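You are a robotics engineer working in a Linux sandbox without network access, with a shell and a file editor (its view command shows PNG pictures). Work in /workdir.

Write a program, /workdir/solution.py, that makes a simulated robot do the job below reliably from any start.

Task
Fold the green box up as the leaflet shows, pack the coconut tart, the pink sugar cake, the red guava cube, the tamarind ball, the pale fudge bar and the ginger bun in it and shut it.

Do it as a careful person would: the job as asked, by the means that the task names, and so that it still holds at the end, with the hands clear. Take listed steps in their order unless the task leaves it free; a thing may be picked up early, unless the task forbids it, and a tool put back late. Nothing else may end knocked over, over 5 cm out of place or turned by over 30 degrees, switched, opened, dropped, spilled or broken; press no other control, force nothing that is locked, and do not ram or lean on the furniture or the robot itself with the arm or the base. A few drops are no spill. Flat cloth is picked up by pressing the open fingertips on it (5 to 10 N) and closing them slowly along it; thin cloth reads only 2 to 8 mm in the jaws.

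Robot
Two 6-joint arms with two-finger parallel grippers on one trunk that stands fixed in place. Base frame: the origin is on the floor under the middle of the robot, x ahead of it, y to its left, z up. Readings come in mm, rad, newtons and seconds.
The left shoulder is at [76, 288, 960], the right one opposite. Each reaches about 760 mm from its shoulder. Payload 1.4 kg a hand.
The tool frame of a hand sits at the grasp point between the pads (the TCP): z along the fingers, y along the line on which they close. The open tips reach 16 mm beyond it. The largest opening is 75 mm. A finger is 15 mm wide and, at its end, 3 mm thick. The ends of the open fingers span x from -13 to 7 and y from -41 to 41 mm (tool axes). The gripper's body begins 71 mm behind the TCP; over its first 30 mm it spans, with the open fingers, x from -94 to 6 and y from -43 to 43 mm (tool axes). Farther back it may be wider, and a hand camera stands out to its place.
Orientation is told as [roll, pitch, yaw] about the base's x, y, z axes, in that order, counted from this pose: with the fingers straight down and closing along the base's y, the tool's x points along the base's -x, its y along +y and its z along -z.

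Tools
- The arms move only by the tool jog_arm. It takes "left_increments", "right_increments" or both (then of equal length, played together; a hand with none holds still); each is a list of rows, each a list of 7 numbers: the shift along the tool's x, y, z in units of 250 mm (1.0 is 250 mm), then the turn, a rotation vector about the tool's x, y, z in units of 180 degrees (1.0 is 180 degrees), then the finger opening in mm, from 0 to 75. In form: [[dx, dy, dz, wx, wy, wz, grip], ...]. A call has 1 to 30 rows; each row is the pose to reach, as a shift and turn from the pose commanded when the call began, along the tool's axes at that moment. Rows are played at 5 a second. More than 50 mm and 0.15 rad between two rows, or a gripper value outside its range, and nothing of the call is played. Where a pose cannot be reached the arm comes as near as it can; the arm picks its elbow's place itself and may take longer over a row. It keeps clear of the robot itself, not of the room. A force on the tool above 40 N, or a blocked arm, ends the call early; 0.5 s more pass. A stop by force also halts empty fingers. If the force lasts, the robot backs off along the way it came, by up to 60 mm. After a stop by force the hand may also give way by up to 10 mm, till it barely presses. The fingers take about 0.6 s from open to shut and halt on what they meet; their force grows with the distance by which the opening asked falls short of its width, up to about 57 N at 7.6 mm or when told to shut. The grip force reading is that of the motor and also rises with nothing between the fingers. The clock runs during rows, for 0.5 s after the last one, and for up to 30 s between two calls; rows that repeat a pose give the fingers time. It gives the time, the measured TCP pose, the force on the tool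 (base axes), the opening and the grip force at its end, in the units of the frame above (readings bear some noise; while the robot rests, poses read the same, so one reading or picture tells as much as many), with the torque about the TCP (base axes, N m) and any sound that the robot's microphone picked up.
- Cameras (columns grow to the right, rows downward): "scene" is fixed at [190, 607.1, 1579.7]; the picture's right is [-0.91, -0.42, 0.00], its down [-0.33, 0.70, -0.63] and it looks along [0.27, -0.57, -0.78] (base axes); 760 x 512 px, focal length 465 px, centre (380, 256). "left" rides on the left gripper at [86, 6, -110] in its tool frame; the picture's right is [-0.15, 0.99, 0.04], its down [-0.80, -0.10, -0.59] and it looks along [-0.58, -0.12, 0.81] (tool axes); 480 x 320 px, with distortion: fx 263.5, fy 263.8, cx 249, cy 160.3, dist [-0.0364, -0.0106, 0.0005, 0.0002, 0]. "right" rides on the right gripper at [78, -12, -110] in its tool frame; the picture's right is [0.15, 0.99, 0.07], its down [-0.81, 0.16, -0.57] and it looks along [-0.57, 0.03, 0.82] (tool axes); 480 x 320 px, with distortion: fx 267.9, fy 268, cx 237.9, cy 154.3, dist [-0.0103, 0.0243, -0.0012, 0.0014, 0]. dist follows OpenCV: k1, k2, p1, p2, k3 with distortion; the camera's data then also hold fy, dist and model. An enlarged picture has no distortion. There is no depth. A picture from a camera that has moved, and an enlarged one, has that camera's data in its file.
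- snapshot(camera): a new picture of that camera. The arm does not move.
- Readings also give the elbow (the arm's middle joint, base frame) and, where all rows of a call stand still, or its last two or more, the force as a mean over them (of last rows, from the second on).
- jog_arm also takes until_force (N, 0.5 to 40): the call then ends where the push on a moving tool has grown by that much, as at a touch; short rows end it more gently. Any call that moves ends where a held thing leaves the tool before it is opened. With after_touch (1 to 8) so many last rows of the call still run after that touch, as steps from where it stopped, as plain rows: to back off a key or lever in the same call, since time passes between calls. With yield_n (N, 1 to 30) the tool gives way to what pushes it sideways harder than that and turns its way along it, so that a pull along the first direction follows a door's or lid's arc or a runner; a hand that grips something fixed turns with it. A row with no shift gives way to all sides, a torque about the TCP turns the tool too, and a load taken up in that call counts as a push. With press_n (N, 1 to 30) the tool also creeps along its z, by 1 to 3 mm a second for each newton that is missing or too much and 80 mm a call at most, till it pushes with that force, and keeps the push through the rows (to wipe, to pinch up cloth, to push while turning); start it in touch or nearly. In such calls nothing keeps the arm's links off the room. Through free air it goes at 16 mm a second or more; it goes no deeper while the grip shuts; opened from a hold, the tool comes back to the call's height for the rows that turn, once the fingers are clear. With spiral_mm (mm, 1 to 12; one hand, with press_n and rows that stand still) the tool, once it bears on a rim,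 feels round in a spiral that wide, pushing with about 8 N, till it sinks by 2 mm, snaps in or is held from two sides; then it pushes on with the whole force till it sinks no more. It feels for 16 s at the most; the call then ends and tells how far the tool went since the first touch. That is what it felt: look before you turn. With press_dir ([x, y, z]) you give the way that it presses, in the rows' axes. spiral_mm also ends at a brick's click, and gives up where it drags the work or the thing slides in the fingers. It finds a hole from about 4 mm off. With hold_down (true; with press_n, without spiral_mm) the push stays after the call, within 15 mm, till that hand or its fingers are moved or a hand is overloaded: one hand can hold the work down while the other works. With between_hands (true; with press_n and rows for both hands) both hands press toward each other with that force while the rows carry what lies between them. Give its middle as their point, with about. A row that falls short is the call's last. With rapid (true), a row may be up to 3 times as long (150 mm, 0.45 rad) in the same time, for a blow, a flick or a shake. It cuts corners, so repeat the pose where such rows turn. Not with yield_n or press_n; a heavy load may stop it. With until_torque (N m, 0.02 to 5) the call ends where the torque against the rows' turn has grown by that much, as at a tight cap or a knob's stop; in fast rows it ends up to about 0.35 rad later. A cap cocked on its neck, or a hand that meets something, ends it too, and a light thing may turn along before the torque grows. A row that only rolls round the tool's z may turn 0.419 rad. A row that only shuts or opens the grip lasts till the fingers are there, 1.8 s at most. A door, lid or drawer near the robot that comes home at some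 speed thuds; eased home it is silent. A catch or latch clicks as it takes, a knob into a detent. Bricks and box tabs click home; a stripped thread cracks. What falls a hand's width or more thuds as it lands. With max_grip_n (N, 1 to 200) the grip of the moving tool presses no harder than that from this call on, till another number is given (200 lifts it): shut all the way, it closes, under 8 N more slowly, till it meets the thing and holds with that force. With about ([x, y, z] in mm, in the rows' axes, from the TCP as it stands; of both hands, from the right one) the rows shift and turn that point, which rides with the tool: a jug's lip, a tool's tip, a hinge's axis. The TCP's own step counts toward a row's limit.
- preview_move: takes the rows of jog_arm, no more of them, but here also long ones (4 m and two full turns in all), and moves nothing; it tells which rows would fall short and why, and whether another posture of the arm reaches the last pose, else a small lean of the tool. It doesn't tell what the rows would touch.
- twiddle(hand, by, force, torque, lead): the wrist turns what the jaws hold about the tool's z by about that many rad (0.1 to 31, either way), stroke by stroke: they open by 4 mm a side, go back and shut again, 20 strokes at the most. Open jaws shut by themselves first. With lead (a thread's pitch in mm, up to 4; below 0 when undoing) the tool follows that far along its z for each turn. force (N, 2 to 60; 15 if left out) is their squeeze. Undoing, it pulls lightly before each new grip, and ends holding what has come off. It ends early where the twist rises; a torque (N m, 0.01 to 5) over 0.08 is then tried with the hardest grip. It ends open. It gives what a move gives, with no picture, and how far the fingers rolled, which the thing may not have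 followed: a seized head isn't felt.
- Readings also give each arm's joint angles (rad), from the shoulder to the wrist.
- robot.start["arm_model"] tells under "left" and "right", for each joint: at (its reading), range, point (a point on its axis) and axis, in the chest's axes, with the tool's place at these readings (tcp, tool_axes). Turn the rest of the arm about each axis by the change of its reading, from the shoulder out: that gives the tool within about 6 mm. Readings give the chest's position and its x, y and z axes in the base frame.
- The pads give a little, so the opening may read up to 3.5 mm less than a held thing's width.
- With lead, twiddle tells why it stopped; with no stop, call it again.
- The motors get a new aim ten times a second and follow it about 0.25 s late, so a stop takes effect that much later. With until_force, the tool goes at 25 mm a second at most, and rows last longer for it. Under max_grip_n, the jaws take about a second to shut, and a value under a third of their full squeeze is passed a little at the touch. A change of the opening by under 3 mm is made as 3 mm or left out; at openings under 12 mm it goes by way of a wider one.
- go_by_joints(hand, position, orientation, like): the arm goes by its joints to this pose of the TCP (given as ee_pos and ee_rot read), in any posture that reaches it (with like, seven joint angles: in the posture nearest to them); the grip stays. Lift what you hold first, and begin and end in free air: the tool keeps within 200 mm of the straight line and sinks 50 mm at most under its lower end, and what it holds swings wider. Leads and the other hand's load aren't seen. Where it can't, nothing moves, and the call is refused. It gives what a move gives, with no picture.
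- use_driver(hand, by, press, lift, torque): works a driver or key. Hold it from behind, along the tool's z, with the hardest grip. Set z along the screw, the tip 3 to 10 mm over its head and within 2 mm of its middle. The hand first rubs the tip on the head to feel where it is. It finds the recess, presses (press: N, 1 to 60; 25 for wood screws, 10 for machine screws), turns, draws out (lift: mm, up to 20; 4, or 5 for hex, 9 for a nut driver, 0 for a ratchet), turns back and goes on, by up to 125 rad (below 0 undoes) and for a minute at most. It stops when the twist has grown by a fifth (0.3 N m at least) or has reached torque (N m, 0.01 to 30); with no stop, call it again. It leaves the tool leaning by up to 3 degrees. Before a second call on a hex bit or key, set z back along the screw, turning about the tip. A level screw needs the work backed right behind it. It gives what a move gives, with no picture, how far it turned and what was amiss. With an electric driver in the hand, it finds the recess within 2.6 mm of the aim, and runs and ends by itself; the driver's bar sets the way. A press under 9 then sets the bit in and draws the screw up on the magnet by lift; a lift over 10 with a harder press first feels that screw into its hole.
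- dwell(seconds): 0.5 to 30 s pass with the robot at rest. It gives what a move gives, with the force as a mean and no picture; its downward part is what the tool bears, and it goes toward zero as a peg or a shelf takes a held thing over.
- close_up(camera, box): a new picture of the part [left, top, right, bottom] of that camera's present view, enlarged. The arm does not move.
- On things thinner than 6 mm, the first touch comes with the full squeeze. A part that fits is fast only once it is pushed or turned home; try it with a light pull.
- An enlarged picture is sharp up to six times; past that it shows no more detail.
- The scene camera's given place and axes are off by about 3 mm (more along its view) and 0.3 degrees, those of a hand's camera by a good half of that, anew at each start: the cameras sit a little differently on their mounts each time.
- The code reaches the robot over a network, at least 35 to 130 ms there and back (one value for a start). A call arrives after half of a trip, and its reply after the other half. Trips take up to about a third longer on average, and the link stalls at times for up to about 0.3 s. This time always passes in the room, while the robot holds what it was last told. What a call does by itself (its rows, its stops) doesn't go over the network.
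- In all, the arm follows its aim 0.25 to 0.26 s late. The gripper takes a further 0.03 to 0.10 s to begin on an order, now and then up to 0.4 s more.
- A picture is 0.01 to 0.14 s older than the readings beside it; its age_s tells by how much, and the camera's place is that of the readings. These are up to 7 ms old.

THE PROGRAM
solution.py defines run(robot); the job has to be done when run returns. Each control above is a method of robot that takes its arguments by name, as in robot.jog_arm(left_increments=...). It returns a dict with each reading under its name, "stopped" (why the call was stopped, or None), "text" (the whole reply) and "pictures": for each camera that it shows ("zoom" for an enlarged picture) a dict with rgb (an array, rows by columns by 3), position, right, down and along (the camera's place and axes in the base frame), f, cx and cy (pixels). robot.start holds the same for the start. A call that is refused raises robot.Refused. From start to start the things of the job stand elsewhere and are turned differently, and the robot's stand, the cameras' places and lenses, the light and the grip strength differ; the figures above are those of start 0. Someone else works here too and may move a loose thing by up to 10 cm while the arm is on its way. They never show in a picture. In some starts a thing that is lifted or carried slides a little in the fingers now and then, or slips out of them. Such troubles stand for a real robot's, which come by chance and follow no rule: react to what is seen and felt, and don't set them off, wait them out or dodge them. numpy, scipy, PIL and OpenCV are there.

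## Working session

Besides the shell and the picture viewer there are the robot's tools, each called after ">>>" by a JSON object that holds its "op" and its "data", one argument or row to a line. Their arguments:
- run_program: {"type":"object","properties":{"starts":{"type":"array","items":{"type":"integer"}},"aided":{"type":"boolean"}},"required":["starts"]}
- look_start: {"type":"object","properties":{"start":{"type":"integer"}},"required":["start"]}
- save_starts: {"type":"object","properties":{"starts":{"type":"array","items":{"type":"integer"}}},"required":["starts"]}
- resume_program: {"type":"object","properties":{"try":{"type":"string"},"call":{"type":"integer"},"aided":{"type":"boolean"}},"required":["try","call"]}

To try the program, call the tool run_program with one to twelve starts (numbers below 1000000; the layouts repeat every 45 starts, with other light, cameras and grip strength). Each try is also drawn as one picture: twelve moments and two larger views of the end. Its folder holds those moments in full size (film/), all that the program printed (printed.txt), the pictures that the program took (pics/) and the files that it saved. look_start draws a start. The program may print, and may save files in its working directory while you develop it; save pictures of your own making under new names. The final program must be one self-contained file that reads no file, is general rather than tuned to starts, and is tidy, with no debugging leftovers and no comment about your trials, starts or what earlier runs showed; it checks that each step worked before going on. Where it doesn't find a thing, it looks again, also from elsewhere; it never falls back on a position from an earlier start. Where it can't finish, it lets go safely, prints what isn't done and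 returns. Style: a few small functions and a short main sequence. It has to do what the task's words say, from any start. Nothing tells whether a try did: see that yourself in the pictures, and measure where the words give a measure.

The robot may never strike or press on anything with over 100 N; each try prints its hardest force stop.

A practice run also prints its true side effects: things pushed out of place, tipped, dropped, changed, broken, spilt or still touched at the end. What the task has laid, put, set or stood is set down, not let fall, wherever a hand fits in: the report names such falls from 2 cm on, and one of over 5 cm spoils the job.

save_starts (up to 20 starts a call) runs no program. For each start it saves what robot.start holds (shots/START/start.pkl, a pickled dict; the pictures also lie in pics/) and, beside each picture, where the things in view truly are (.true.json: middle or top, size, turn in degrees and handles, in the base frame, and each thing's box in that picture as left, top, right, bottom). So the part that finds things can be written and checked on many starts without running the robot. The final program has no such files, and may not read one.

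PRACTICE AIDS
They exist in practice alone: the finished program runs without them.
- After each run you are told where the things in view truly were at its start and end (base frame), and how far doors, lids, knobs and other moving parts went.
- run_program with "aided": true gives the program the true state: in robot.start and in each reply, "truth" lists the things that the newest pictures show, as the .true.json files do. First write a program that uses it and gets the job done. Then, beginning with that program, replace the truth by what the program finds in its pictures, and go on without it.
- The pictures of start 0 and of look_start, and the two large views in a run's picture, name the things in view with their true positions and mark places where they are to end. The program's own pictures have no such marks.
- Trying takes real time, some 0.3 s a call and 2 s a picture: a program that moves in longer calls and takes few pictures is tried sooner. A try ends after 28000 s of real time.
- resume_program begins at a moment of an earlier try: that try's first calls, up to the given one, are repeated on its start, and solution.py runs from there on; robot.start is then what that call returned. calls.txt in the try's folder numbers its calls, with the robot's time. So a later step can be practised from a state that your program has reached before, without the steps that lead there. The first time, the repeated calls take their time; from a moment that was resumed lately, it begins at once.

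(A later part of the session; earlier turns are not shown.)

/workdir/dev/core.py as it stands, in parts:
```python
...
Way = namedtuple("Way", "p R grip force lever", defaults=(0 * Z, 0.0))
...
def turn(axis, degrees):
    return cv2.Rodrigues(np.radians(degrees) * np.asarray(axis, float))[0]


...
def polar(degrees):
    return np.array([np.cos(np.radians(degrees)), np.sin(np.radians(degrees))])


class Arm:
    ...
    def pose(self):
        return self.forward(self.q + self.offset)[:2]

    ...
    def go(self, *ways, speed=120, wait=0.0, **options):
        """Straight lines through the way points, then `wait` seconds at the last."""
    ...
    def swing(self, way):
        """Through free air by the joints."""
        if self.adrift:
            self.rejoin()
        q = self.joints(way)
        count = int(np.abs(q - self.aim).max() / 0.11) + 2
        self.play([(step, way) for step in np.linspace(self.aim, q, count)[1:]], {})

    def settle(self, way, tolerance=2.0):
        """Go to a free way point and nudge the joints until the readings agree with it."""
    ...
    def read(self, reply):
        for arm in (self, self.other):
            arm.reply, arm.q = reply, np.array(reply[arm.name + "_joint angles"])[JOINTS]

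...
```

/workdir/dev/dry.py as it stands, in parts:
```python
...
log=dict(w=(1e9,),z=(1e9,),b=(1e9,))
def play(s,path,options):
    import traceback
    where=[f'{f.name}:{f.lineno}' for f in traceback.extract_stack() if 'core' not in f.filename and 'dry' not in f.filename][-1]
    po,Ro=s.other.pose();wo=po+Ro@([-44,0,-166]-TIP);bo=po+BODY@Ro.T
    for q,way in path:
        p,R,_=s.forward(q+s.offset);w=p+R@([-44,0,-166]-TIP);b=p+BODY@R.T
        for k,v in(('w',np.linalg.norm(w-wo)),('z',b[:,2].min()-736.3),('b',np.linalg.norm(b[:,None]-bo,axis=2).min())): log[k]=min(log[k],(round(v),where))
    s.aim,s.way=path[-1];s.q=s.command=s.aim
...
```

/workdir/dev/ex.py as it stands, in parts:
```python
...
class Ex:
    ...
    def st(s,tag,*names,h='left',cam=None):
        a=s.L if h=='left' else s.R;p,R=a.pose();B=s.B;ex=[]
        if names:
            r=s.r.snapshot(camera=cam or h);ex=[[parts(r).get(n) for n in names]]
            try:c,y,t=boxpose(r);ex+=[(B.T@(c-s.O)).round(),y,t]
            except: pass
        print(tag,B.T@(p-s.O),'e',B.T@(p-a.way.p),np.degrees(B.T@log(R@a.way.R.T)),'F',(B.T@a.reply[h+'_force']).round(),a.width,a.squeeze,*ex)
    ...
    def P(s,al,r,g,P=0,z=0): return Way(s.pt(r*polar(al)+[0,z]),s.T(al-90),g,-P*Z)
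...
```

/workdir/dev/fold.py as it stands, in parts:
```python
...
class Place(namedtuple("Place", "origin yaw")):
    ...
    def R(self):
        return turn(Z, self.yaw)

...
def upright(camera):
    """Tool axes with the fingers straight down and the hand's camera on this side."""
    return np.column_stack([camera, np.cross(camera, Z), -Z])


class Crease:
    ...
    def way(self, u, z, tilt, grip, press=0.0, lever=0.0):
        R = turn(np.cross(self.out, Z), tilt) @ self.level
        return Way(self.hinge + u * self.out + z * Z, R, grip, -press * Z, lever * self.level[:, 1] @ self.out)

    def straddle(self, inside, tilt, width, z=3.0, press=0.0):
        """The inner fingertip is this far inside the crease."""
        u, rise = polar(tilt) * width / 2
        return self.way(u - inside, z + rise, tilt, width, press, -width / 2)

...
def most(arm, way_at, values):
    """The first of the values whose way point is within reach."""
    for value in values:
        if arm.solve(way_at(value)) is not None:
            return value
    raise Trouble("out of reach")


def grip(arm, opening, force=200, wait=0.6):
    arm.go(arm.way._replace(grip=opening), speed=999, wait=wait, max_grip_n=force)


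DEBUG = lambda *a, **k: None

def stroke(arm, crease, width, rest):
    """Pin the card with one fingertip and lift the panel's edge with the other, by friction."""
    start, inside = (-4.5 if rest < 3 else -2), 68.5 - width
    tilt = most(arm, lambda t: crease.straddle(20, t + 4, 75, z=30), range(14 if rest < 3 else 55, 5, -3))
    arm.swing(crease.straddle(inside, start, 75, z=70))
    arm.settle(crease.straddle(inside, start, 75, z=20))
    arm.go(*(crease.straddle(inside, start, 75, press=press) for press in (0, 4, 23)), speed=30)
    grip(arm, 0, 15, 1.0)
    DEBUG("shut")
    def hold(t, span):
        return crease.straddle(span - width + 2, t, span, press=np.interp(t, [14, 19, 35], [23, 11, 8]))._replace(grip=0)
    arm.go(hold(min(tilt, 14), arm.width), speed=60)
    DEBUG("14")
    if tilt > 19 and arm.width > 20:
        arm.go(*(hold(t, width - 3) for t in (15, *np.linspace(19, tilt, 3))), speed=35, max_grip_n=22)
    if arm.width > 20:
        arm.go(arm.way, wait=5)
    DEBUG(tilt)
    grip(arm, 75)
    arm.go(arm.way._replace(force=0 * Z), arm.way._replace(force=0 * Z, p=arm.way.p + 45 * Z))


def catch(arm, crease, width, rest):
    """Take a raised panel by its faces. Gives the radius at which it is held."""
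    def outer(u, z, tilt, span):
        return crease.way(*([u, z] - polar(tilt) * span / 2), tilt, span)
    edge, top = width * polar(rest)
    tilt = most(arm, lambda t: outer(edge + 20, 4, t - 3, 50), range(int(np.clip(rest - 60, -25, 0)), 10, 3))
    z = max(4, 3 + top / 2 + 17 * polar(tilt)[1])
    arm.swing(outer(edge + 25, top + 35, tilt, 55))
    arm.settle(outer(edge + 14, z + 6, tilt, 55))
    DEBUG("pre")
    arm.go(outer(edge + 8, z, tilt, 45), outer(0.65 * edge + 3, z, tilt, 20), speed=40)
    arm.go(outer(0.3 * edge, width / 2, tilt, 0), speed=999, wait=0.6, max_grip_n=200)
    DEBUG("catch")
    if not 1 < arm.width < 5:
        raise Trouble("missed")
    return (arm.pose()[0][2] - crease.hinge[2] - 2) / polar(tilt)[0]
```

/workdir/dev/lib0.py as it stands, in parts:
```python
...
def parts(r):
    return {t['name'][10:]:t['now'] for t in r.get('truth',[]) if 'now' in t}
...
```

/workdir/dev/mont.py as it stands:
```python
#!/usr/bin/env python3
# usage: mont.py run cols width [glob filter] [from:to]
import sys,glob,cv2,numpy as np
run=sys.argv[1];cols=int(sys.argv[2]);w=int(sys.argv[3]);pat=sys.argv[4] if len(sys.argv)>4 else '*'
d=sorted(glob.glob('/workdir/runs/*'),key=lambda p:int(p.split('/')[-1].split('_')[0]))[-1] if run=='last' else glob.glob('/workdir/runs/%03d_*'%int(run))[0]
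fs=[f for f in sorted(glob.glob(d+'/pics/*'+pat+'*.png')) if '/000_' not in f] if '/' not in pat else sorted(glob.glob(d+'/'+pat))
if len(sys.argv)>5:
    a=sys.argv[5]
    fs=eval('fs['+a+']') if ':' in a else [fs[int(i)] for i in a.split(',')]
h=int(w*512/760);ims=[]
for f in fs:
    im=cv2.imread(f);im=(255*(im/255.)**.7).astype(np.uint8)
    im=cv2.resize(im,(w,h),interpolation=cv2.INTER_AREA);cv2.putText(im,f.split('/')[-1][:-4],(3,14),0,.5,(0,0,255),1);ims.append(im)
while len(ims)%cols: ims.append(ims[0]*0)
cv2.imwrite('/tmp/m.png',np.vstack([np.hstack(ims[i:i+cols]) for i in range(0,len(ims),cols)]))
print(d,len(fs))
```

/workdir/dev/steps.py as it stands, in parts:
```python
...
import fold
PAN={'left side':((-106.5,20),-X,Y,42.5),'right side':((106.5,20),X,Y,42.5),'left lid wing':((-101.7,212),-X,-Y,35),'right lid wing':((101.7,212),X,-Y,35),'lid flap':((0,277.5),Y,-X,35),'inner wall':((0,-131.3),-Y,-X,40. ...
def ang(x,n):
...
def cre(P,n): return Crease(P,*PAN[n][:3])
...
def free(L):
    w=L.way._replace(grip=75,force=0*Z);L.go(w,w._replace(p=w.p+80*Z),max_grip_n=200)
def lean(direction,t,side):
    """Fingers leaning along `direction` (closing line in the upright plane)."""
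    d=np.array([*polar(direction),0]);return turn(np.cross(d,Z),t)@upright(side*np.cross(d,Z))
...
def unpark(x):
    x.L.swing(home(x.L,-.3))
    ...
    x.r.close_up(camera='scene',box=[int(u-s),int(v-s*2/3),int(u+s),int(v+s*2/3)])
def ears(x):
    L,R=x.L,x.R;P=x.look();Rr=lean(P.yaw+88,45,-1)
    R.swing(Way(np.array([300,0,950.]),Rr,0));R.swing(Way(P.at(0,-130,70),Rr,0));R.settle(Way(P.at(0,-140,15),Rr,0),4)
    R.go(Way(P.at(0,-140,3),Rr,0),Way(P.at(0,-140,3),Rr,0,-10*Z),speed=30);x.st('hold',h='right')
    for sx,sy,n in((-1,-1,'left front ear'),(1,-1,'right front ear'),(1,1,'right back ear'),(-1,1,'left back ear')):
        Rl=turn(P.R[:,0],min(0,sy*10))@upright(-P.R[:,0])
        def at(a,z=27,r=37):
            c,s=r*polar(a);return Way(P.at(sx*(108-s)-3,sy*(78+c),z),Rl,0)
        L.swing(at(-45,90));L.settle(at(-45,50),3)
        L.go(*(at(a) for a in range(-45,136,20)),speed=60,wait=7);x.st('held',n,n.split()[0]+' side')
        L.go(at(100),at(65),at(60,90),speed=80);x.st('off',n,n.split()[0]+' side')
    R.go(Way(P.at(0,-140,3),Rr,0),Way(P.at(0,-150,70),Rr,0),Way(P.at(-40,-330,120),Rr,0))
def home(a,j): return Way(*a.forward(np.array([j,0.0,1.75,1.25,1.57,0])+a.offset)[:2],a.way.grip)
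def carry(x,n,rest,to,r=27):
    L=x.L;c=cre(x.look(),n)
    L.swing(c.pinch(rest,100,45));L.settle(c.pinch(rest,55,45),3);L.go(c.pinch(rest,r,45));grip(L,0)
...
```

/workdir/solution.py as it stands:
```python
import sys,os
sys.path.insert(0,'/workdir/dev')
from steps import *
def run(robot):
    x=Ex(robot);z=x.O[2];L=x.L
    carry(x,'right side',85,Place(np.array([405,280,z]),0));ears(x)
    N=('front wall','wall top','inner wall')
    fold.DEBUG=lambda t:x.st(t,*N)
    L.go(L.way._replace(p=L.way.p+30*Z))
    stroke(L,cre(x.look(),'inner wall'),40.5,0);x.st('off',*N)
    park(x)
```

>>> {"op": "resume_program", "data": {
  "try": "042_start0",
  "call": 266,
  "aided": true
}}

```text
start 0: the program crashed; ended at 444 s after 28 calls; force stops 0; side effects: sweet box inner is still touched; picture: runs/045_start0/film.png
truly, at the start (base frame, mm): green box middle [428.0, 93.0, 738.0], turned 19.0 degrees; coconut tart middle [664.0, -187.0, 751.0], turned -24.0 degrees; green box inside top [427.0, 95.0, 739.0], turned 19.0 degrees; pink sugar cake middle [620.0, -255.0, 752.0], turned -53.0 degrees; red guava cube middle [514.0, -202.0, 752.0], turned 165.0 degrees; tamarind ball middle [566.0, -325.0, 753.0], turned 88.0 degrees; pale fudge bar middle [590.0, -146.0, 750.0], turned -166.0 degrees; ginger bun middle [499.0, -278.0, 752.0], turned 173.0 degrees; green box left side middle [307.0, 51.0, 738.0], turned to 0.0 degrees (shut 90.0, open 0.0); green box left back ear middle [273.0, 149.0, 738.0], turned to 0.0 degrees (shut 90.0, open 0.0); green box left front ear middle [341.0, -48.0, 738.0], turned to 0.0 degrees (shut 90.0, open 0.0); green box back wall middle [394.0, 191.0, 738.0], turned to -0.0 degrees (shut 90.0,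 open 0.0); green box front wall middle [462.0, -4.0, 738.0], turned to -0.0 degrees (shut 90.0, open 0.0); green box wall top middle [470.0, -28.0, 738.0], turned to -0.0 degrees (shut 90.0, open 0.0); green box left lid wing middle [249.0, 248.0, 738.0], turned to 0.0 degrees (shut 90.0, open 0.0); green box inner wall middle [478.0, -51.0, 738.0], turned to 0.0 degrees (shut 90.0, open 0.0)
truly, at the end (base frame, mm): green box middle [412.0, 281.0, 738.0], turned -2.0 degrees; coconut tart middle [664.0, -187.0, 751.0], turned -24.0 degrees; green box inside top [412.0, 283.0, 739.0], turned -2.0 degrees; pink sugar cake middle [620.0, -255.0, 752.0], turned -53.0 degrees; red guava cube middle [514.0, -202.0, 752.0], turned 165.0 degrees; tamarind ball middle [566.0, -325.0, 753.0], turned 88.0 degrees; pale fudge bar middle [590.0, -146.0, 750.0], turned -166.0 degrees; ginger bun middle [499.0, -278.0, 752.0], turned 173.0 degrees; green box inner wall middle [407.0, 129.0, 738.0], turned to 0.1 degrees (shut 90.0, open 0.0); green box wall top middle [408.0, 153.0, 738.0], turned to -0.1 degrees (shut 90.0, open 0.0); green box front wall middle [409.0, 178.0, 738.0], turned to -0.0 degrees (shut 90.0, open 0.0); green box left front ear middle [300.0, 179.0, 759.0], turned to 1.5 degrees (shut 90.0, open 0.0); green box right front ear middle [518.0, 172.0, 759.0], turned to -1.1 degrees (shut 90.0, open 0.0); green box left side middle [302.0, 285.0, 759.0], turned to 80.9 degrees (shut 90.0, open 0.0); green box right side middle [521.0, 277.0, 759.0], turned to 84.8 degrees (shut 90.0, open 0.0); green box left back ear middle [305.0, 387.0, 759.0], turned to -1.1 degrees (shut 90.0, open 0.0)
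truly, parts that move: green box left side turns from 90 (shut) to 0 (open) degrees: 0 at the start, 0 to 119.5 on the way, 80.9 at the end; green box left back ear turns from 90 (shut) to 0 (open) degrees: 0 at the start, -1.1 to 0 on the way, -1.1 at the end; green box left front ear turns from 90 (shut) to 0 (open) degrees: 0 at the start, -1 to 1.5 on the way, 1.5 at the end; green box back wall turns from 90 (shut) to 0 (open) degrees: -0 at the start, -0 to -0 on the way, -0 at the end; green box front wall turns from 90 (shut) to 0 (open) degrees: -0 at the start, -0.1 to -0 on the way, -0 at the end; green box wall top turns from 90 (shut) to 0 (open) degrees: -0 at the start, -0.1 to -0 on the way, -0.1 at the end; green box left lid wing turns from 90 (shut) to 0 (open) degrees: 0 at the start, 0 to 0.4 on the way, 0.4 at the end; green box inner wall turns from 90 (shut) to 0 (open) degrees: 0 at the start, 0 to 0.1 on the way, 0.1 at the end
STATE OFF 1.4
Place(origin=array([406. , 278. , 736.3]), yaw=0.0)
hold [  -1.7 -142.    -0.6] e [-1.7 -2.  -3.6] [0.3 0.7 0.2] F [-4. -4. 17.] 0.0 38.3
held [-92.8 -63.8  31.9] e [ -8.  -11.9   4.9] [-3.2  1.7  0.1] F [ 4. -3. -1.] 0.0 43.8 [1.1, 119.5] [6. 3. 2.] -2.0 0
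off [-77.  -95.8  90.7] e [2.  0.7 0.7] [-0.1 -0.8 -0.1] F [ 0.  1. -3.] 0.0 44.3 [1.5, 80.9] [6. 3. 2.] -2.0 0
Traceback (most recent call last):
  File "solution.py", line 6, in run
    carry(x,'right side',85,Place(np.array([405,280,z]),0));ears(x)
                                                            ~~~~^^^
  File "/workdir/dev/steps.py", line 54, in ears
    L.swing(at(-45,90));L.settle(at(-45,50),3)
    ~~~~~~~^^^^^^^^^^^^
  File "/workdir/dev/core.py", line 116, in swing
    q = self.joints(way)
  File "/workdir/dev/core.py", line 93, in joints
    raise Trouble(f"the {self.name} hand cannot reach {np.round(way.p)}")
core.Trouble: the left hand cannot reach [537. 174. 826.]
```

```bash
cd /workdir; python3 - <<'E'
s=open('dev/steps.py').read()
a=s.index("        Rl=turn(P.R");b=s.index("    R.go(Way(P.at(0,-140,3),Rr,0),Way(P.at(0,-150")
s=s[:a]+'''        def at(a,g,z=29,r=35):
            c,s=polar(a);d=np.array([-sx*s,sy*c,0]);return Way(P.at(*(r*d+[sx*108.5,sy*78,z])),upright(P.R@d*sx),g)
        L.swing(at(0,36,90));L.settle(at(0,36,52),3);L.settle(at(0,36),3);grip(L,0);x.st('pinch',n,n.split()[0]+' side')
        L.go(*(at(a,0) for a in range(15,151,15)),speed=130,wait=8);x.st('held',n,n.split()[0]+' side')
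        L.go(at(120,0),at(88,0),speed=130);grip(L,30);L.go(at(88,30,90));x.st('off',n,n.split()[0]+' side')
'''+s[b:]
open('dev/steps.py','w').write(s)
E
sed -i 's/\[405,280,z\]/[385,280,z]/' solution.py; python3 dev/dry.py 385 280 0 60 2>&1 | tail -6
```

```text
Place(origin=array([385. , 280. , 736.3]), yaw=0.0)
{'w': (182, 'ears:54'), 'z': (29, 'ears:49'), 'b': (9, 'ears:54')}
```

```bash
cd /workdir; sed -i "s/(round(v),where))/(round(v),where,(p-[385,280,736]).round().tolist(),R[:,0].round(1).tolist(),int(np.linalg.norm(b[:,None]-bo,axis=2).argmin())))/" dev/dry.py; python3 dev/dry.py 385 280 0 60 2>&1 | tail -1
```

```text
{'w': (182, 'ears:54', [-91.0, -108.0, 29.0], [-0.5, 0.9, 0.0], 298), 'z': (29, 'ears:49', [-0.0, -140.0, 3.0], [-1.0, 0.0, 0.0], 52), 'b': (9, 'ears:54', [-91.0, -108.0, 29.0], [-0.5, 0.9, 0.0], 298)}
```

```bash
cd /workdir; python3 - <<'E'
s=open('dev/steps.py').read()
a=s.index("def ears(x):");b=s.index("def home(")
s=s[:a]+'''def ears(x):
    L,R=x.L,x.R;P=x.look();Rr=lean(P.yaw+88,45,-1)
    R.swing(Way(np.array([300,0,950.]),Rr,0))
    for sx,nm in((-1,'left'),(1,'right')):
      H=lambda z,f=0:Way(P.at(-sx*75,-155,z),Rr,0,-f*Z)
      R.swing(H(70));R.settle(H(15),4);R.go(H(3),H(3,10),speed=30)
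      for sy,n in((-1,nm+' front ear'),(1,nm+' back ear')):
        def at(a,g,z=29,r=35):
            c,s=polar(a);d=np.array([-sx*s,sy*c,0]);return Way(P.at(*(r*d+[sx*108.5,sy*78,z])),upright(P.R@d*sx),g)
        L.swing(at(0,36,90));L.settle(at(0,36,52),3);L.settle(at(0,36),3);grip(L,0);x.st('pinch',n,nm+' side')
        L.go(*(at(a,0) for a in range(15,151,15)),speed=130,wait=8);x.st('held',n,nm+' side')
        L.go(at(120,0),at(88,0),speed=130);grip(L,30);L.go(at(88,30,90));x.st('off',n,nm+' side')
      R.go(H(3),H(70))
    R.go(Way(P.at(-40,-330,120),Rr,0))
'''+s[b:]
open('dev/steps.py','w').write(s)
E
python3 dev/dry.py 385 280 0 60 2>&1 | tail -3
```

```text
Place(origin=array([385. , 280. , 736.3]), yaw=0.0)
{'w': (239, 'ears:56', [-84.0, -103.0, 29.0], [-0.7, 0.7, 0.0], 14), 'z': (29, 'ears:51', [-75.0, -155.0, 3.0], [-1.0, 0.0, 0.0], 112), 'b': (29, 'ears:56', [-84.0, -103.0, 29.0], [-0.7, 0.7, 0.0], 14)}
```

>>> {"op": "resume_program", "data": {
  "try": "042_start0",
  "call": 266,
  "aided": true
}}

```text
start 0: the program ran to its end; ended at 572 s after 96 calls; force stops 0; side effects: none; picture: runs/046_start0/film.png
truly, at the start (base frame, mm): green box middle [428.0, 93.0, 738.0], turned 19.0 degrees; coconut tart middle [664.0, -187.0, 751.0], turned -24.0 degrees; green box inside top [427.0, 95.0, 739.0], turned 19.0 degrees; pink sugar cake middle [620.0, -255.0, 752.0], turned -53.0 degrees; red guava cube middle [514.0, -202.0, 752.0], turned 165.0 degrees; tamarind ball middle [566.0, -325.0, 753.0], turned 88.0 degrees; pale fudge bar middle [590.0, -146.0, 750.0], turned -166.0 degrees; ginger bun middle [499.0, -278.0, 752.0], turned 173.0 degrees; green box left side middle [307.0, 51.0, 738.0], turned to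 0.0 degrees (shut 90.0, open 0.0); green box left back ear middle [273.0, 149.0, 738.0], turned to 0.0 degrees (shut 90.0, open 0.0); green box left front ear middle [341.0, -48.0, 738.0], turned to 0.0 degrees (shut 90.0, open 0.0); green box back wall middle [394.0, 191.0, 738.0], turned to -0.0 degrees (shut 90.0, open 0.0); green box front wall middle [462.0, -4.0, 738.0], turned to -0.0 degrees (shut 90.0, open 0.0); green box wall top middle [470.0, -28.0, 738.0], turned to -0.0 degrees (shut 90.0, open 0.0); green box left lid wing middle [249.0, 248.0, 738.0], turned to 0.0 degrees (shut 90.0, open 0.0); green box inner wall middle [478.0, -51.0, 738.0], turned to 0.0 degrees (shut 90.0, open 0.0)
truly, at the end (base frame, mm): green box middle [386.0, 279.0, 738.0], turned -1.0 degrees; coconut tart middle [664.0, -187.0, 751.0], turned -24.0 degrees; green box inside top [386.0, 280.0, 739.0], turned -1.0 degrees; pink sugar cake middle [620.0, -255.0, 752.0], turned -53.0 degrees; red guava cube middle [514.0, -202.0, 752.0], turned 165.0 degrees; tamarind ball middle [566.0, -325.0, 753.0], turned 88.0 degrees; pale fudge bar middle [590.0, -146.0, 750.0], turned -166.0 degrees; ginger bun middle [499.0, -278.0, 752.0], turned 173.0 degrees; green box inner wall middle [383.0, 126.0, 738.0], turned to -0.0 degrees (shut 90.0, open 0.0); green box wall top middle [384.0, 150.0, 738.0], turned to 0.1 degrees (shut 90.0, open 0.0); green box front wall middle [384.0, 175.0, 738.0], turned to 0.0 degrees (shut 90.0, open 0.0); green box left front ear middle [302.0, 202.0, 763.0], turned to 88.5 degrees (shut 90.0, open 0.0); baking tray middle [572.0, -225.0, 740.0], turned -33.0 degrees; green box right front ear middle [466.0, 198.0, 762.0], turned to 88.1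 degrees (shut 90.0, open 0.0); green box left lid wing middle [273.0, 485.0, 738.0], turned to 0.4 degrees (shut 90.0, open 0.0); green box left side middle [277.0, 281.0, 759.0], turned to 81.1 degrees (shut 90.0, open 0.0)
truly, parts that move: green box left side turns from 90 (shut) to 0 (open) degrees: 0 at the start, 0 to 90.2 on the way, 81.1 at the end; green box left back ear turns from 90 (shut) to 0 (open) degrees: 0 at the start, -1.3 to 149 on the way, 88.4 at the end; green box left front ear turns from 90 (shut) to 0 (open) degrees: 0 at the start, -1 to 149.3 on the way, 88.5 at the end; green box back wall turns from 90 (shut) to 0 (open) degrees: -0 at the start, -0.8 to 0.2 on the way, -0.1 at the end; green box front wall turns from 90 (shut) to 0 (open) degrees: -0 at the start, -1.7 to 0.6 on the way, 0 at the end; green box wall top turns from 90 (shut) to 0 (open) degrees: -0 at the start, -0.1 to 13.4 on the way, 0.1 at the end; green box left lid wing turns from 90 (shut) to 0 (open) degrees: 0 at the start, 0 to 0.4 on the way, 0.4 at the end; green box inner wall turns from 90 (shut) to 0 (open) degrees: 0 at the start, 0 to 12.4 on the way, -0 at the end
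STATE OFF 1.4
Place(origin=array([385. , 279. , 736.3]), yaw=-1.0)
pinch [-107.1 -111.9   28. ] e [ 1.4  1.1 -1. ] [ 0.3 -0.3 -0.1] F [1. 1. 1.] 2.0 56.9 [-0.3, 89.3] [-1. -0.  2.] -1.0 0
held [-89.8 -49.2  28.7] e [ 1.2 -1.5 -0.3] [-0.3 -0.7 -0.7] F [ 5. -1. -4.] 2.0 56.8 [149.3, 88.9] [2. 2. 4.] -1.0 0
off [-68.2 -79.2  91.4] e [ 5.3 -0.   1.4] [-0.2 -1.6  0.2] F [-0. -0. -3.] 29.9 0.0 [88.7, 81.1] [4. 3. 2.] -2.0 0
pinch [-103.9  113.1   30.3] e [4.6 0.1 1.3] [-0.1 -1.3  0.4] F [-3. -3.  3.] 2.0 57.1 [-1.3, 88.1] [4. 3. 2.] -2.0 0
held [-90.5  54.   31.8] e [0.5 6.3 2.8] [1.2 0.1 0.7] F [ 4.  1. -1.] 2.0 56.9 [149.0, 90.0] [1. 2. 3.] -1.0 1
off [-73.4  78.9  88.8] e [ 0.2 -0.3 -1.2] [ 0.3 -0.9  0.1] F [ 0. -0. -4.] 29.9 0.0 [88.4, 81.2] [1. 2. 2.] -1.0 0
pinch [ 108.5 -112.8   29.9] e [-0.   0.2  0.9] [-0.2  0.   0.3] F [-3. -0.  1.] 2.0 56.8 [-0.3, 89.8] [1. 2. 2.] -1.0 0
held [ 91.  -45.1  30.4] e [-0.   2.6  1.4] [0.2 0.2 0.4] F [ 8. -1. -0.] 2.0 57.5 [149.7, 89.4] [-0.  3.  2.] -1.0 0
off [ 77.  -78.9  87.8] e [ 3.5  0.4 -2.2] [-0.1 -0.6  0. ] F [ 0.  1. -3.] 29.9 0.1 [88.1, 85.0] [2. 2. 2.] -1.0 0
pinch [109.5 112.1  28.9] e [ 1.  -0.9 -0.1] [-0.  -0.2  0.1] F [ 4.  0. -0.] 2.0 57.5 [0.2, 89.8] [2. 2. 2.] -1.0 0
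held [95.2 52.8 29.5] e [4.2 5.1 0.5] [ 0.6 -0.8 -0.2] F [8. 3. 0.] 2.0 57.5 [150.2, 90.6] [2. 2. 2.] -1.0 0
off [75.4 79.6 88.4] e [ 1.9  0.4 -1.6] [ 0.1 -0.5  0.1] F [-1.  0. -2.] 29.9 0.1 [88.8, 85.1] [2. 2. 2.] -1.0 0
shut [  -5.8 -143.6   -3.7] e [-5.8 -2.9 -3.8] [-2.6  2.2  1.3] F [ 1.  3. 28.] 67.8 11.6 [-0.0, 0.1, 0.0] [-1. -3.  2.] -1.0 0
14 [  -4.9 -137.     6.2] e [-4.9 -2.1 -5. ] [-0.   1.1  1.2] F [ 5. -4. 20.] 65.8 9.1 [-0.0, 13.4, 12.4] [-1. -3.  2.] -1.0 0
14 [  -5.  -137.3    6.3] e [-5.  -2.4 -4.9] [-0.1  1.1  1.2] F [ 5. -3. 19.] 65.8 9.4 [-0.0, 13.4, 12.4] [-1. -3.  2.] -1.0 0
off [   4.8 -142.3   59.1] e [ 4.8 -7.4  2.9] [-1.8 -0.9  0.5] F [-1. -1. -2.] 74.8 0.0 [0.0, 0.1, -0.0] [-1. -2.  2.] -1.0 0
```

```bash
cd /workdir; tail -1 runs/046_start0/calls.txt; python3 dev/mont.py last 1 760 zoom -1:
```

```text
362 572.4 s close_up
/workdir/runs/046_start0 1
```

View /tmp/m.png

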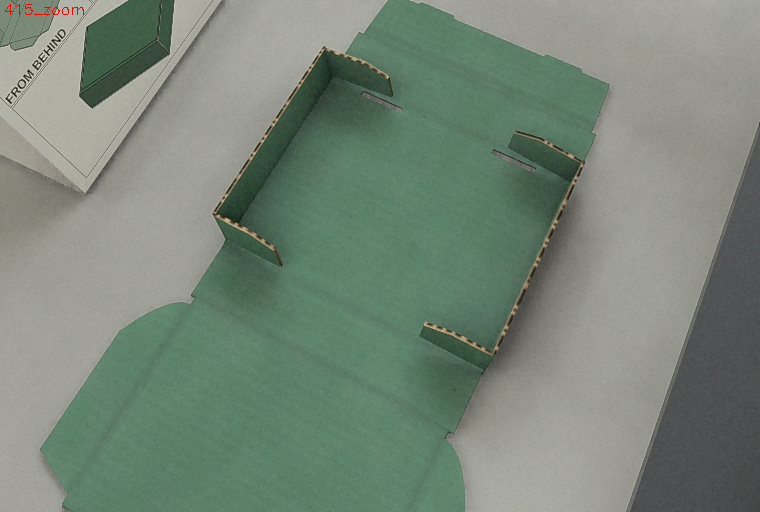

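```bash
cd /workdir; sed -i "s/'inner wall':((0,-131.3),-Y,-X,40.5)/'inner wall':((0,-124),-Y,-X,47.8)/" dev/steps.py
cat > solution.py <<'E'
import sys,os
sys.path.insert(0,'/workdir/dev')
from steps import *
def run(robot):
    x=Ex(robot);z=x.O[2];L,R=x.L,x.R
    N=('front wall','wall top','inner wall')
    fold.DEBUG=lambda t:x.st(t,*N)
    unpark(x)
    stroke(L,cre(x.look(),'inner wall'),47.8,0,40);x.st('off',*N)
    P=x.look();Rl=upright(-P.R[:,0]);H=lambda z,f=0:Way(P.at(20,45,z),Rl,40,-f*Z)
    L.go(L.way._replace(p=L.way.p+30*Z));L.swing(H(80));L.go(H(15));L.go(H(3),H(3,12),speed=30)
    F=lambda u,z,t:Way(P.at(-30,-81.5-u,z),lean(P.yaw+75,t,1),0)
    R.swing(F(110,60,50));R.settle(F(105,10,50),3);x.st('pre',*N,h='right')
E
sed -i 's/def stroke(arm, crease, width, rest):/def stroke(arm, crease, width, rest, top=None):/; s/range(14 if rest < 3 else 55, 5, -3)/range(top or (14 if rest < 3 else 55), 5, -3)/' dev/fold.py
python3 dev/dry.py 385 280 0 60 2>&1 | tail -3
```

```text
{'w': (399, 'run:13', [-30.0, -190.0, 48.0], [1.0, -0.3, 0.0], 300), 'z': (31, 'run:13', [-30.0, -187.0, 10.0], [1.0, -0.3, 0.0], 300), 'b': (226, 'run:13', [-30.0, -190.0, 48.0], [1.0, -0.3, 0.0], 300)}
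```

```bash
cd /workdir; ls runs | tail -2; cat solution.py
```

```text
045_start0
046_start0
import sys,os
sys.path.insert(0,'/workdir/dev')
from steps import *
def run(robot):
    x=Ex(robot);z=x.O[2];L,R=x.L,x.R
    N=('front wall','wall top','inner wall')
    fold.DEBUG=lambda t:x.st(t,*N)
    unpark(x)
    stroke(L,cre(x.look(),'inner wall'),47.8,0,40);x.st('off',*N)
    P=x.look();Rl=upright(-P.R[:,0]);H=lambda z,f=0:Way(P.at(20,45,z),Rl,40,-f*Z)
    L.go(L.way._replace(p=L.way.p+30*Z));L.swing(H(80));L.go(H(15));L.go(H(3),H(3,12),speed=30)
    F=lambda u,z,t:Way(P.at(-30,-81.5-u,z),lean(P.yaw+75,t,1),0)
    R.swing(F(110,60,50));R.settle(F(105,10,50),3);x.st('pre',*N,h='right')
```

>>> {"op": "resume_program", "data": {
  "try": "046_start0",
  "call": 362,
  "aided": true
}}

```text
start 0: the program ran to its end; ended at 610 s after 23 calls; force stops 0; side effects: sweet box is still touched; picture: runs/047_start0/film.png
truly, at the start (base frame, mm): green box middle [428.0, 93.0, 738.0], turned 19.0 degrees; coconut tart middle [664.0, -187.0, 751.0], turned -24.0 degrees; green box inside top [427.0, 95.0, 739.0], turned 19.0 degrees; pink sugar cake middle [620.0, -255.0, 752.0], turned -53.0 degrees; red guava cube middle [514.0, -202.0, 752.0], turned 165.0 degrees; tamarind ball middle [566.0, -325.0, 753.0], turned 88.0 degrees; pale fudge bar middle [590.0, -146.0, 750.0], turned -166.0 degrees; ginger bun middle [499.0, -278.0, 752.0], turned 173.0 degrees; green box left side middle [307.0, 51.0, 738.0], turned to 0.0 degrees (shut 90.0, open 0.0); green box left back ear middle [273.0, 149.0, 738.0], turned to 0.0 degrees (shut 90.0, open 0.0); green box left front ear middle [341.0, -48.0, 738.0], turned to 0.0 degrees (shut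 90.0, open 0.0); green box back wall middle [394.0, 191.0, 738.0], turned to -0.0 degrees (shut 90.0, open 0.0); green box front wall middle [462.0, -4.0, 738.0], turned to -0.0 degrees (shut 90.0, open 0.0); green box wall top middle [470.0, -28.0, 738.0], turned to -0.0 degrees (shut 90.0, open 0.0); green box left lid wing middle [249.0, 248.0, 738.0], turned to 0.0 degrees (shut 90.0, open 0.0); green box inner wall middle [478.0, -51.0, 738.0], turned to 0.0 degrees (shut 90.0, open 0.0)
truly, at the end (base frame, mm): green box middle [386.0, 269.0, 738.0], turned -1.0 degrees; coconut tart middle [664.0, -187.0, 751.0], turned -24.0 degrees; green box inside top [386.0, 271.0, 739.0], turned -1.0 degrees; pink sugar cake middle [620.0, -255.0, 752.0], turned -53.0 degrees; red guava cube middle [514.0, -202.0, 752.0], turned 165.0 degrees; tamarind ball middle [566.0, -325.0, 753.0], turned 88.0 degrees; pale fudge bar middle [590.0, -146.0, 750.0], turned -166.0 degrees; ginger bun middle [499.0, -278.0, 752.0], turned 173.0 degrees; green box inner wall middle [383.0, 117.0, 738.0], turned to -0.0 degrees (shut 90.0, open 0.0); green box back wall middle [389.0, 372.0, 738.0], turned to 0.0 degrees (shut 90.0, open 0.0); green box right back ear middle [472.0, 346.0, 761.0], turned to 88.6 degrees (shut 90.0, open 0.0); green box wall top middle [383.0, 141.0, 738.0], turned to 0.2 degrees (shut 90.0, open 0.0); green box right side middle [495.0, 267.0, 759.0], turned to 85.0 degrees (shut 90.0, open 0.0); green box front wall middle [384.0, 166.0, 738.0], turned to -0.0 degrees (shut 90.0, open 0.0); green box left back ear middle [303.0, 350.0, 763.0], turned to 88.1 degrees (shut 90.0, open 0.0); green box left side middle [277.0, 272.0, 759.0], turned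 to 81.1 degrees (shut 90.0, open 0.0)
truly, parts that move: green box left side turns from 90 (shut) to 0 (open) degrees: 0 at the start, 0 to 90.2 on the way, 81.1 at the end; green box left back ear turns from 90 (shut) to 0 (open) degrees: 0 at the start, -1.3 to 149 on the way, 88.1 at the end; green box left front ear turns from 90 (shut) to 0 (open) degrees: 0 at the start, 0 to 88.5 on the way, 88.3 at the end; green box back wall turns from 90 (shut) to 0 (open) degrees: -0 at the start, -0.9 to 0.2 on the way, 0 at the end; green box front wall turns from 90 (shut) to 0 (open) degrees: -0 at the start, -1.7 to 0.6 on the way, -0 at the end; green box wall top turns from 90 (shut) to 0 (open) degrees: -0 at the start, -0.1 to 13.7 on the way, 0.2 at the end; green box left lid wing turns from 90 (shut) to 0 (open) degrees: 0 at the start, 0 to 0.4 on the way, 0.4 at the end; green box inner wall turns from 90 (shut) to 0 (open) degrees: 0 at the start, 0 to 12.7 on the way, -0 at the end
STATE OFF 1.5
shut [  -5.6 -142.9   -3.5] e [-5.6 -2.2 -3.6] [-2.8  2.4  1.3] F [-0.  2. 28.] 69.3 11.8 [-0.0, 0.2, 0.0] [ 0. -3.  2.] -1.0 0
14 [  -5.3 -136.3    6.4] e [-5.3 -2.1 -5. ] [0.  1.2 1.2] F [ 4. -5. 20.] 67.3 8.7 [-0.0, 13.7, 12.7] [ 0. -3.  2.] -1.0 0
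40 [  -4.4 -124.8    1.3] e [ -4.4  17.3 -16.1] [5.1 0.8 0.3] F [1. 2. 7.] 0.0 0.3 [-0.0, 0.2, -0.0] [  0. -10.   2.] -1.0 0
off [   4.3 -146.1   69.2] e [ 4.3 -3.9  6.8] [-1.8 -1.   0.2] F [-1. -0. -3.] 75.0 0.1 [-0.0, 0.2, -0.0] [  0. -10.   2.] -1.0 0
pre [ -29.4 -188.2    7.6] e [ 0.6 -1.7 -2.4] [-0.4  0.  -0.4] F [-2. -4.  4.] 0.0 38.0 [-0.0, 0.2, -0.0] [0. 0. 2.] -1.0 0
```

```bash
cd /workdir; python3 - <<'E'
s=open('dev/fold.py').read()
a=s.index("def stroke(");b=s.index("def catch(")
s=s[:a]+'''def stroke(arm, crease, width, rest, top=50):
    """Pin the card with one fingertip and lift the panel's edge with the other, by friction."""
    start, span = (-5.5 if rest < 3 else -2), width + 22
    tilt = most(arm, lambda t: crease.straddle(20, t + 4, 75, z=30), range(top, 5, -3))
    arm.swing(crease.straddle(14, start, span, z=70))
    arm.settle(crease.straddle(14, start, span, z=18))
    arm.go(*(crease.straddle(14, start, span, press=press) for press in (0, 4, 21)), speed=30)
    grip(arm, 0, 14, 1.0)
    DEBUG("shut")
    def hold(t):
        span = np.interp(t, [15, 35], [arm.width, width - 2])
        return crease.straddle(span - width + 2, t, span, press=np.interp(t, [15, 35], [21, 10]))._replace(grip=0)
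    if arm.width > 20:
        arm.go(*map(hold, np.linspace(5, tilt, 6)), speed=40, wait=5)
    DEBUG(tilt)
    grip(arm, 75)
    arm.go(arm.way._replace(force=0 * Z), arm.way._replace(force=0 * Z, p=arm.way.p + 60 * Z))


'''+s[b:]
open('dev/fold.py','w').write(s)
E
python3 dev/dry.py 385 280 0 60 2>&1 | tail -3
```

```text
{'w': (399, 'run:13', [-30.0, -190.0, 48.0], [1.0, -0.3, 0.0], 300), 'z': (31, 'run:13', [-30.0, -187.0, 10.0], [1.0, -0.3, 0.0], 300), 'b': (226, 'run:13', [-30.0, -190.0, 48.0], [1.0, -0.3, 0.0], 300)}
```

>>> {"op": "resume_program", "data": {
  "try": "046_start0",
  "call": 362,
  "aided": true
}}

```text
start 0: the program ran to its end; ended at 617 s after 24 calls; force stops 0; side effects: sweet box is still touched; picture: runs/048_start0/film.png
truly, at the start (base frame, mm): green box middle [428.0, 93.0, 738.0], turned 19.0 degrees; coconut tart middle [664.0, -187.0, 751.0], turned -24.0 degrees; green box inside top [427.0, 95.0, 739.0], turned 19.0 degrees; pink sugar cake middle [620.0, -255.0, 752.0], turned -53.0 degrees; red guava cube middle [514.0, -202.0, 752.0], turned 165.0 degrees; tamarind ball middle [566.0, -325.0, 753.0], turned 88.0 degrees; pale fudge bar middle [590.0, -146.0, 750.0], turned -166.0 degrees; ginger bun middle [499.0, -278.0, 752.0], turned 173.0 degrees; green box left side middle [307.0, 51.0, 738.0], turned to 0.0 degrees (shut 90.0, open 0.0); green box left back ear middle [273.0, 149.0, 738.0], turned to 0.0 degrees (shut 90.0, open 0.0); green box left front ear middle [341.0, -48.0, 738.0], turned to 0.0 degrees (shut 90.0, open 0.0); green box back wall middle [394.0, 191.0, 738.0], turned to -0.0 degrees (shut 90.0, open 0.0); green box front wall middle [462.0, -4.0, 738.0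], turned to -0.0 degrees (shut 90.0, open 0.0); green box wall top middle [470.0, -28.0, 738.0], turned to -0.0 degrees (shut 90.0, open 0.0); green box left lid wing middle [249.0, 248.0, 738.0], turned to 0.0 degrees (shut 90.0, open 0.0); green box inner wall middle [478.0, -51.0, 738.0], turned to 0.0 degrees (shut 90.0, open 0.0)
truly, at the end (base frame, mm): green box middle [387.0, 275.0, 738.0], turned -1.0 degrees; coconut tart middle [664.0, -187.0, 751.0], turned -24.0 degrees; green box inside top [387.0, 277.0, 739.0], turned -1.0 degrees; pink sugar cake middle [620.0, -255.0, 752.0], turned -53.0 degrees; red guava cube middle [514.0, -202.0, 752.0], turned 165.0 degrees; tamarind ball middle [566.0, -325.0, 753.0], turned 88.0 degrees; pale fudge bar middle [590.0, -146.0, 750.0], turned -166.0 degrees; ginger bun middle [499.0, -278.0, 752.0], turned 173.0 degrees; green box inner wall middle [383.0, 123.0, 738.0], turned to -0.1 degrees (shut 90.0, open 0.0); green box back wall middle [389.0, 378.0, 738.0], turned to 0.0 degrees (shut 90.0, open 0.0); green box right back ear middle [472.0, 352.0, 761.0], turned to 88.6 degrees (shut 90.0, open 0.0); green box wall top middle [384.0, 147.0, 738.0], turned to 0.3 degrees (shut 90.0, open 0.0); green box right side middle [495.0, 273.0, 759.0], turned to 85.1 degrees (shut 90.0, open 0.0); green box front wall middle [384.0, 172.0, 738.0], turned to 0.0 degrees (shut 90.0, open 0.0); green box left back ear middle [303.0, 356.0, 763.0], turned to 88.2 degrees (shut 90.0, open 0.0); green box left front ear middle [302.0, 198.0, 763.0], turned to 88.4 degrees (shut 90.0, open 0.0)
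truly, parts that move: green box left side turns from 90 (shut) to 0 (open) degrees: 0 at the start, 0 to 81.1 on the way, 81.1 at the end; green box left back ear turns from 90 (shut) to 0 (open) degrees: 0 at the start, 0 to 88.4 on the way, 88.2 at the end; green box left front ear turns from 90 (shut) to 0 (open) degrees: 0 at the start, 0 to 88.5 on the way, 88.4 at the end; green box back wall turns from 90 (shut) to 0 (open) degrees: -0 at the start, -0.1 to -0 on the way, 0 at the end; green box front wall turns from 90 (shut) to 0 (open) degrees: -0 at the start, -0 to -0 on the way, 0 at the end; green box wall top turns from 90 (shut) to 0 (open) degrees: -0 at the start, -0 to 0.3 on the way, 0.3 at the end; green box left lid wing turns from 90 (shut) to 0 (open) degrees: 0 at the start, 0 to 0.4 on the way, 0.4 at the end; green box inner wall turns from 90 (shut) to 0 (open) degrees: 0 at the start, -0.1 to 0 on the way, -0.1 at the end
STATE OFF 1.5
shut [  -5.1 -150.7   -3.3] e [-5.1 -5.9 -2.9] [-3.4  2.5  1.7] F [ 2.  1. 25.] 57.2 12.3 [-0.0, 0.3, -0.1] [ 0. -5.  2.] -1.0 0
40 [  -4.9 -131.7   -0.2] e [ -4.9   9.9 -17.9] [ 3.2  0.1 -0.6] F [3. 1. 9.] 0.0 23.9 [-0.0, 0.2, -0.1] [ 0. -6.  2.] -1.0 0
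off [   2.9 -146.2   82.7] e [ 2.9 -4.6  5. ] [-1.8 -0.6  0.1] F [-1. -0. -3.] 75.0 0.0 [-0.0, 0.3, -0.1] [ 1. -4.  2.] -1.0 0
pre [ -29.  -188.1    9.4] e [ 1.  -1.6 -0.6] [-0.2  0.1  0. ] F [-1. -4.  2.] 0.0 38.6 [0.0, 0.3, -0.1] [0. 0. 2.] -1.0 0
```

```bash
cd /workdir; python3 - <<'E'
s=open('dev/fold.py').read()
a=s.index("def stroke(");b=s.index("def catch(")
s=s[:a]+'''def stroke(arm, crease, width, rest, top=50):
    """Pin the card with one fingertip and lift the panel's edge with the other, by friction."""
    def hold(t, span, press=22):
        return crease.straddle(max(span - width, -2), t, span, press=press)
    start, inside = (-4.5 if rest < 3 else -2), 68 - width
    tilt = most(arm, lambda t: crease.straddle(20, t + 4, 75, z=30), range(top, 5, -3))
    arm.swing(crease.straddle(inside, start, 75, z=70))
    arm.settle(crease.straddle(inside, start, 75, z=18))
    arm.go(*(crease.straddle(inside, start, 75, press=press) for press in (0, 4, 22)), speed=30)
    arm.go(hold(start, 68), hold(start, 62), speed=15)
    DEBUG("shut")
    arm.go(hold(12, width + 1), speed=25)
    DEBUG(12)
    arm.go(hold(20, width - 5, 20), speed=25)
    DEBUG(20)
    arm.go(hold(28, width - 5, 14), hold(tilt, width - 5, 10), speed=40, wait=5)
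    DEBUG(tilt)
    grip(arm, 75)
    arm.go(arm.way._replace(force=0 * Z), arm.way._replace(force=0 * Z, p=arm.way.p + 60 * Z))


'''+s[b:]
open('dev/fold.py','w').write(s)
E
python3 dev/dry.py 385 280 0 60 2>&1 | tail -3
```

```text
{'w': (399, 'run:13', [-30.0, -190.0, 48.0], [1.0, -0.3, 0.0], 300), 'z': (31, 'run:13', [-30.0, -187.0, 10.0], [1.0, -0.3, 0.0], 300), 'b': (226, 'run:13', [-30.0, -190.0, 48.0], [1.0, -0.3, 0.0], 300)}
```

>>> {"op": "resume_program", "data": {
  "try": "046_start0",
  "call": 362,
  "aided": true
}}

```text
start 0: the program ran to its end; ended at 612 s after 27 calls; force stops 0; side effects: sweet box is still touched; picture: runs/049_start0/film.png
truly, at the start (base frame, mm): green box middle [428.0, 93.0, 738.0], turned 19.0 degrees; coconut tart middle [664.0, -187.0, 751.0], turned -24.0 degrees; green box inside top [427.0, 95.0, 739.0], turned 19.0 degrees; pink sugar cake middle [620.0, -255.0, 752.0], turned -53.0 degrees; red guava cube middle [514.0, -202.0, 752.0], turned 165.0 degrees; tamarind ball middle [566.0, -325.0, 753.0], turned 88.0 degrees; pale fudge bar middle [590.0, -146.0, 750.0], turned -166.0 degrees; ginger bun middle [499.0, -278.0, 752.0], turned 173.0 degrees; green box left side middle [307.0, 51.0, 738.0], turned to 0.0 degrees (shut 90.0, open 0.0); green box left back ear middle [273.0, 149.0, 738.0], turned to 0.0 degrees (shut 90.0, open 0.0); green box left front ear middle [341.0, -48.0, 738.0], turned to 0.0 degrees (shut 90.0, open 0.0); green box back wall middle [394.0, 191.0, 738.0], turned to -0.0 degrees (shut 90.0, open 0.0); green box front wall middle [462.0, -4.0, 738.0], turned to -0.0 degrees (shut 90.0, open 0.0); green box wall top middle [470.0, -28.0, 738.0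], turned to -0.0 degrees (shut 90.0, open 0.0); green box left lid wing middle [249.0, 248.0, 738.0], turned to 0.0 degrees (shut 90.0, open 0.0); green box inner wall middle [478.0, -51.0, 738.0], turned to 0.0 degrees (shut 90.0, open 0.0)
truly, at the end (base frame, mm): green box middle [387.0, 282.0, 738.0], turned -1.0 degrees; coconut tart middle [664.0, -187.0, 751.0], turned -24.0 degrees; green box inside top [387.0, 284.0, 739.0], turned -1.0 degrees; pink sugar cake middle [620.0, -255.0, 752.0], turned -53.0 degrees; red guava cube middle [514.0, -202.0, 752.0], turned 165.0 degrees; tamarind ball middle [566.0, -325.0, 753.0], turned 88.0 degrees; pale fudge bar middle [590.0, -146.0, 750.0], turned -166.0 degrees; ginger bun middle [499.0, -278.0, 752.0], turned 173.0 degrees; green box inner wall middle [384.0, 130.0, 738.0], turned to 0.3 degrees (shut 90.0, open 0.0); green box back wall middle [389.0, 386.0, 738.0], turned to 0.0 degrees (shut 90.0, open 0.0); green box right back ear middle [472.0, 359.0, 761.0], turned to 88.6 degrees (shut 90.0, open 0.0); green box wall top middle [384.0, 154.0, 738.0], turned to 0.9 degrees (shut 90.0, open 0.0); green box right side middle [495.0, 280.0, 759.0], turned to 85.1 degrees (shut 90.0, open 0.0); green box front wall middle [385.0, 179.0, 738.0], turned to 0.0 degrees (shut 90.0, open 0.0); green box left back ear middle [303.0, 363.0, 763.0], turned to 88.1 degrees (shut 90.0, open 0.0); green box left front ear middle [302.0, 205.0, 763.0], turned to 88.3 degrees (shut 90.0, open 0.0)
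truly, parts that move: green box left side turns from 90 (shut) to 0 (open) degrees: 0 at the start, 0 to 81.1 on the way, 81.1 at the end; green box left back ear turns from 90 (shut) to 0 (open) degrees: 0 at the start, 0 to 88.4 on the way, 88.1 at the end; green box left front ear turns from 90 (shut) to 0 (open) degrees: 0 at the start, 0 to 88.5 on the way, 88.3 at the end; green box back wall turns from 90 (shut) to 0 (open) degrees: -0 at the start, -0.1 to -0 on the way, 0 at the end; green box front wall turns from 90 (shut) to 0 (open) degrees: -0 at the start, -0.1 to -0 on the way, 0 at the end; green box wall top turns from 90 (shut) to 0 (open) degrees: -0 at the start, -0 to 7.8 on the way, 0.9 at the end; green box left lid wing turns from 90 (shut) to 0 (open) degrees: 0 at the start, 0 to 0.4 on the way, 0.4 at the end; green box inner wall turns from 90 (shut) to 0 (open) degrees: 0 at the start, -0.1 to 6.8 on the way, 0.3 at the end
STATE OFF 1.5
shut [  -4.9 -145.1   -3.2] e [-4.9 -4.4 -3.7] [-2.4  2.   1. ] F [ 0.  2. 23.] 62.9 6.8 [-0.0, 0.2, -0.1] [ 0. -2.  2.] -1.0 0
12 [  -5.3 -143.4    2.4] e [-5.3  3.5 -5.7] [1.9 0.8 0.6] F [ 4. -4. 19.] 50.4 2.3 [-0.1, 7.8, 6.8] [-0.  1.  2.] -1.0 0
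20 [  -2.7 -143.1    6. ] e [-2.7  3.  -4.3] [1.7 0.2 0. ] F [ 3. -3. 19.] 44.2 0.0 [-0.1, 0.9, 0.3] [-0.  3.  2.] -1.0 0
40 [  -4.9 -139.4   13.4] e [-4.9  3.  -3.4] [ 1.4  1.4 -0. ] F [-0.  0. 16.] 44.0 0.0 [-0.0, 0.9, 0.3] [1. 3. 2.] -1.0 0
off [   2.8 -146.7   80.5] e [ 2.8 -4.3  3.8] [-1.6 -0.9 -0.3] F [-1. -0. -3.] 75.0 0.0 [-0.0, 0.9, 0.3] [1. 3. 2.] -1.0 0
pre [ -30.2 -187.1    7.3] e [-0.2 -0.6 -2.7] [-0.1  0.1  0.1] F [ 2.  1. -4.] 0.0 39.0 [0.0, 0.9, 0.3] [0. 0. 2.] -1.0 0
```

```bash
cd /workdir; sed -i "s/'inner wall':((0,-124),-Y,-X,47.8)/'inner wall':((0,-131.3),-Y,-X,40.5)/" dev/steps.py
cat > solution.py <<'E'
import sys,os
sys.path.insert(0,'/workdir/dev')
from steps import *
def trial(x,n,inside,span,start=-5):
    L=x.L;c=cre(x.look(),n);W=PAN[n][3];out=[]
    def st(t):
        p,R=L.pose();e=p-L.way.p;a=parts(x.r.snapshot(camera='left'))
        out.append('%s:u%.0f t%.1f w%.1f S%.0f a%s'%(t,e@c.out,np.degrees(log(R@c.level.T)@np.cross(c.out,Z)),L.width,L.squeeze,a.get(n))+('/%s'%a.get('wall top') if n[0]=='i' else ''))
    L.swing(c.straddle(inside,start,span,z=70));L.settle(c.straddle(inside,start,span,z=18))
    L.go(*(c.straddle(inside,start,span,press=p) for p in(0,4,23)),speed=30);grip(L,0,15,1.0);st('s')
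    for t,g in((8,15),(14,15),(20,18),(26,20),(34,20)):
        if L.width<20: break
        L.go(c.straddle(L.width-W+2,t,L.width,press=np.interp(t,[20,34],[23,13]))._replace(grip=0),speed=40,max_grip_n=g);st(t)
    grip(L,75);L.go(L.way._replace(force=0*Z),L.way._replace(force=0*Z,p=L.way.p+60*Z))
    print(n,' | '.join(out))
def run(robot):
    x=Ex(robot);unpark(x)
    for n in('inner wall','left lid wing','lid flap','right lid wing'):
        try: trial(x,n,13,PAN[n][3]+20,-6)
        except Trouble as e: print(e);free(x.L)
E
python3 dev/dry.py 385 280 0 50 2>&1 | tail -5 | cut -c1-150
```

```text
inner wall s:u-0 t-6.0 w50.0 S0 aNone/None | 8:u-0 t8.0 w50.0 S0 aNone/None | 14:u-0 t14.0 w50.0 S0 aNone/None | 20:u-0 t20.0 w50.0 S0 aNone/None | 26
left lid wing s:u0 t-6.0 w50.0 S0 aNone | 8:u0 t8.0 w50.0 S0 aNone | 14:u0 t14.0 w50.0 S0 aNone | 20:u0 t20.0 w50.0 S0 aNone | 26:u0 t26.0 w50.0 S0 aN
lid flap s:u-0 t-6.0 w50.0 S0 aNone | 8:u-0 t8.0 w50.0 S0 aNone | 14:u-0 t14.0 w50.0 S0 aNone | 20:u-0 t20.0 w50.0 S0 aNone | 26:u-0 t26.0 w50.0 S0 aN
the left hand cannot reach [501. 492. 803.]
{'w': (656, 'trial:9', [-0.0, -148.0, 67.0], [-1.0, 0.0, -0.0], 92), 'z': (55, 'grip:50', [-105.0, 212.0, 17.0], [-0.0, -1.0, -0.0], 272), 'b': (562, 
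```

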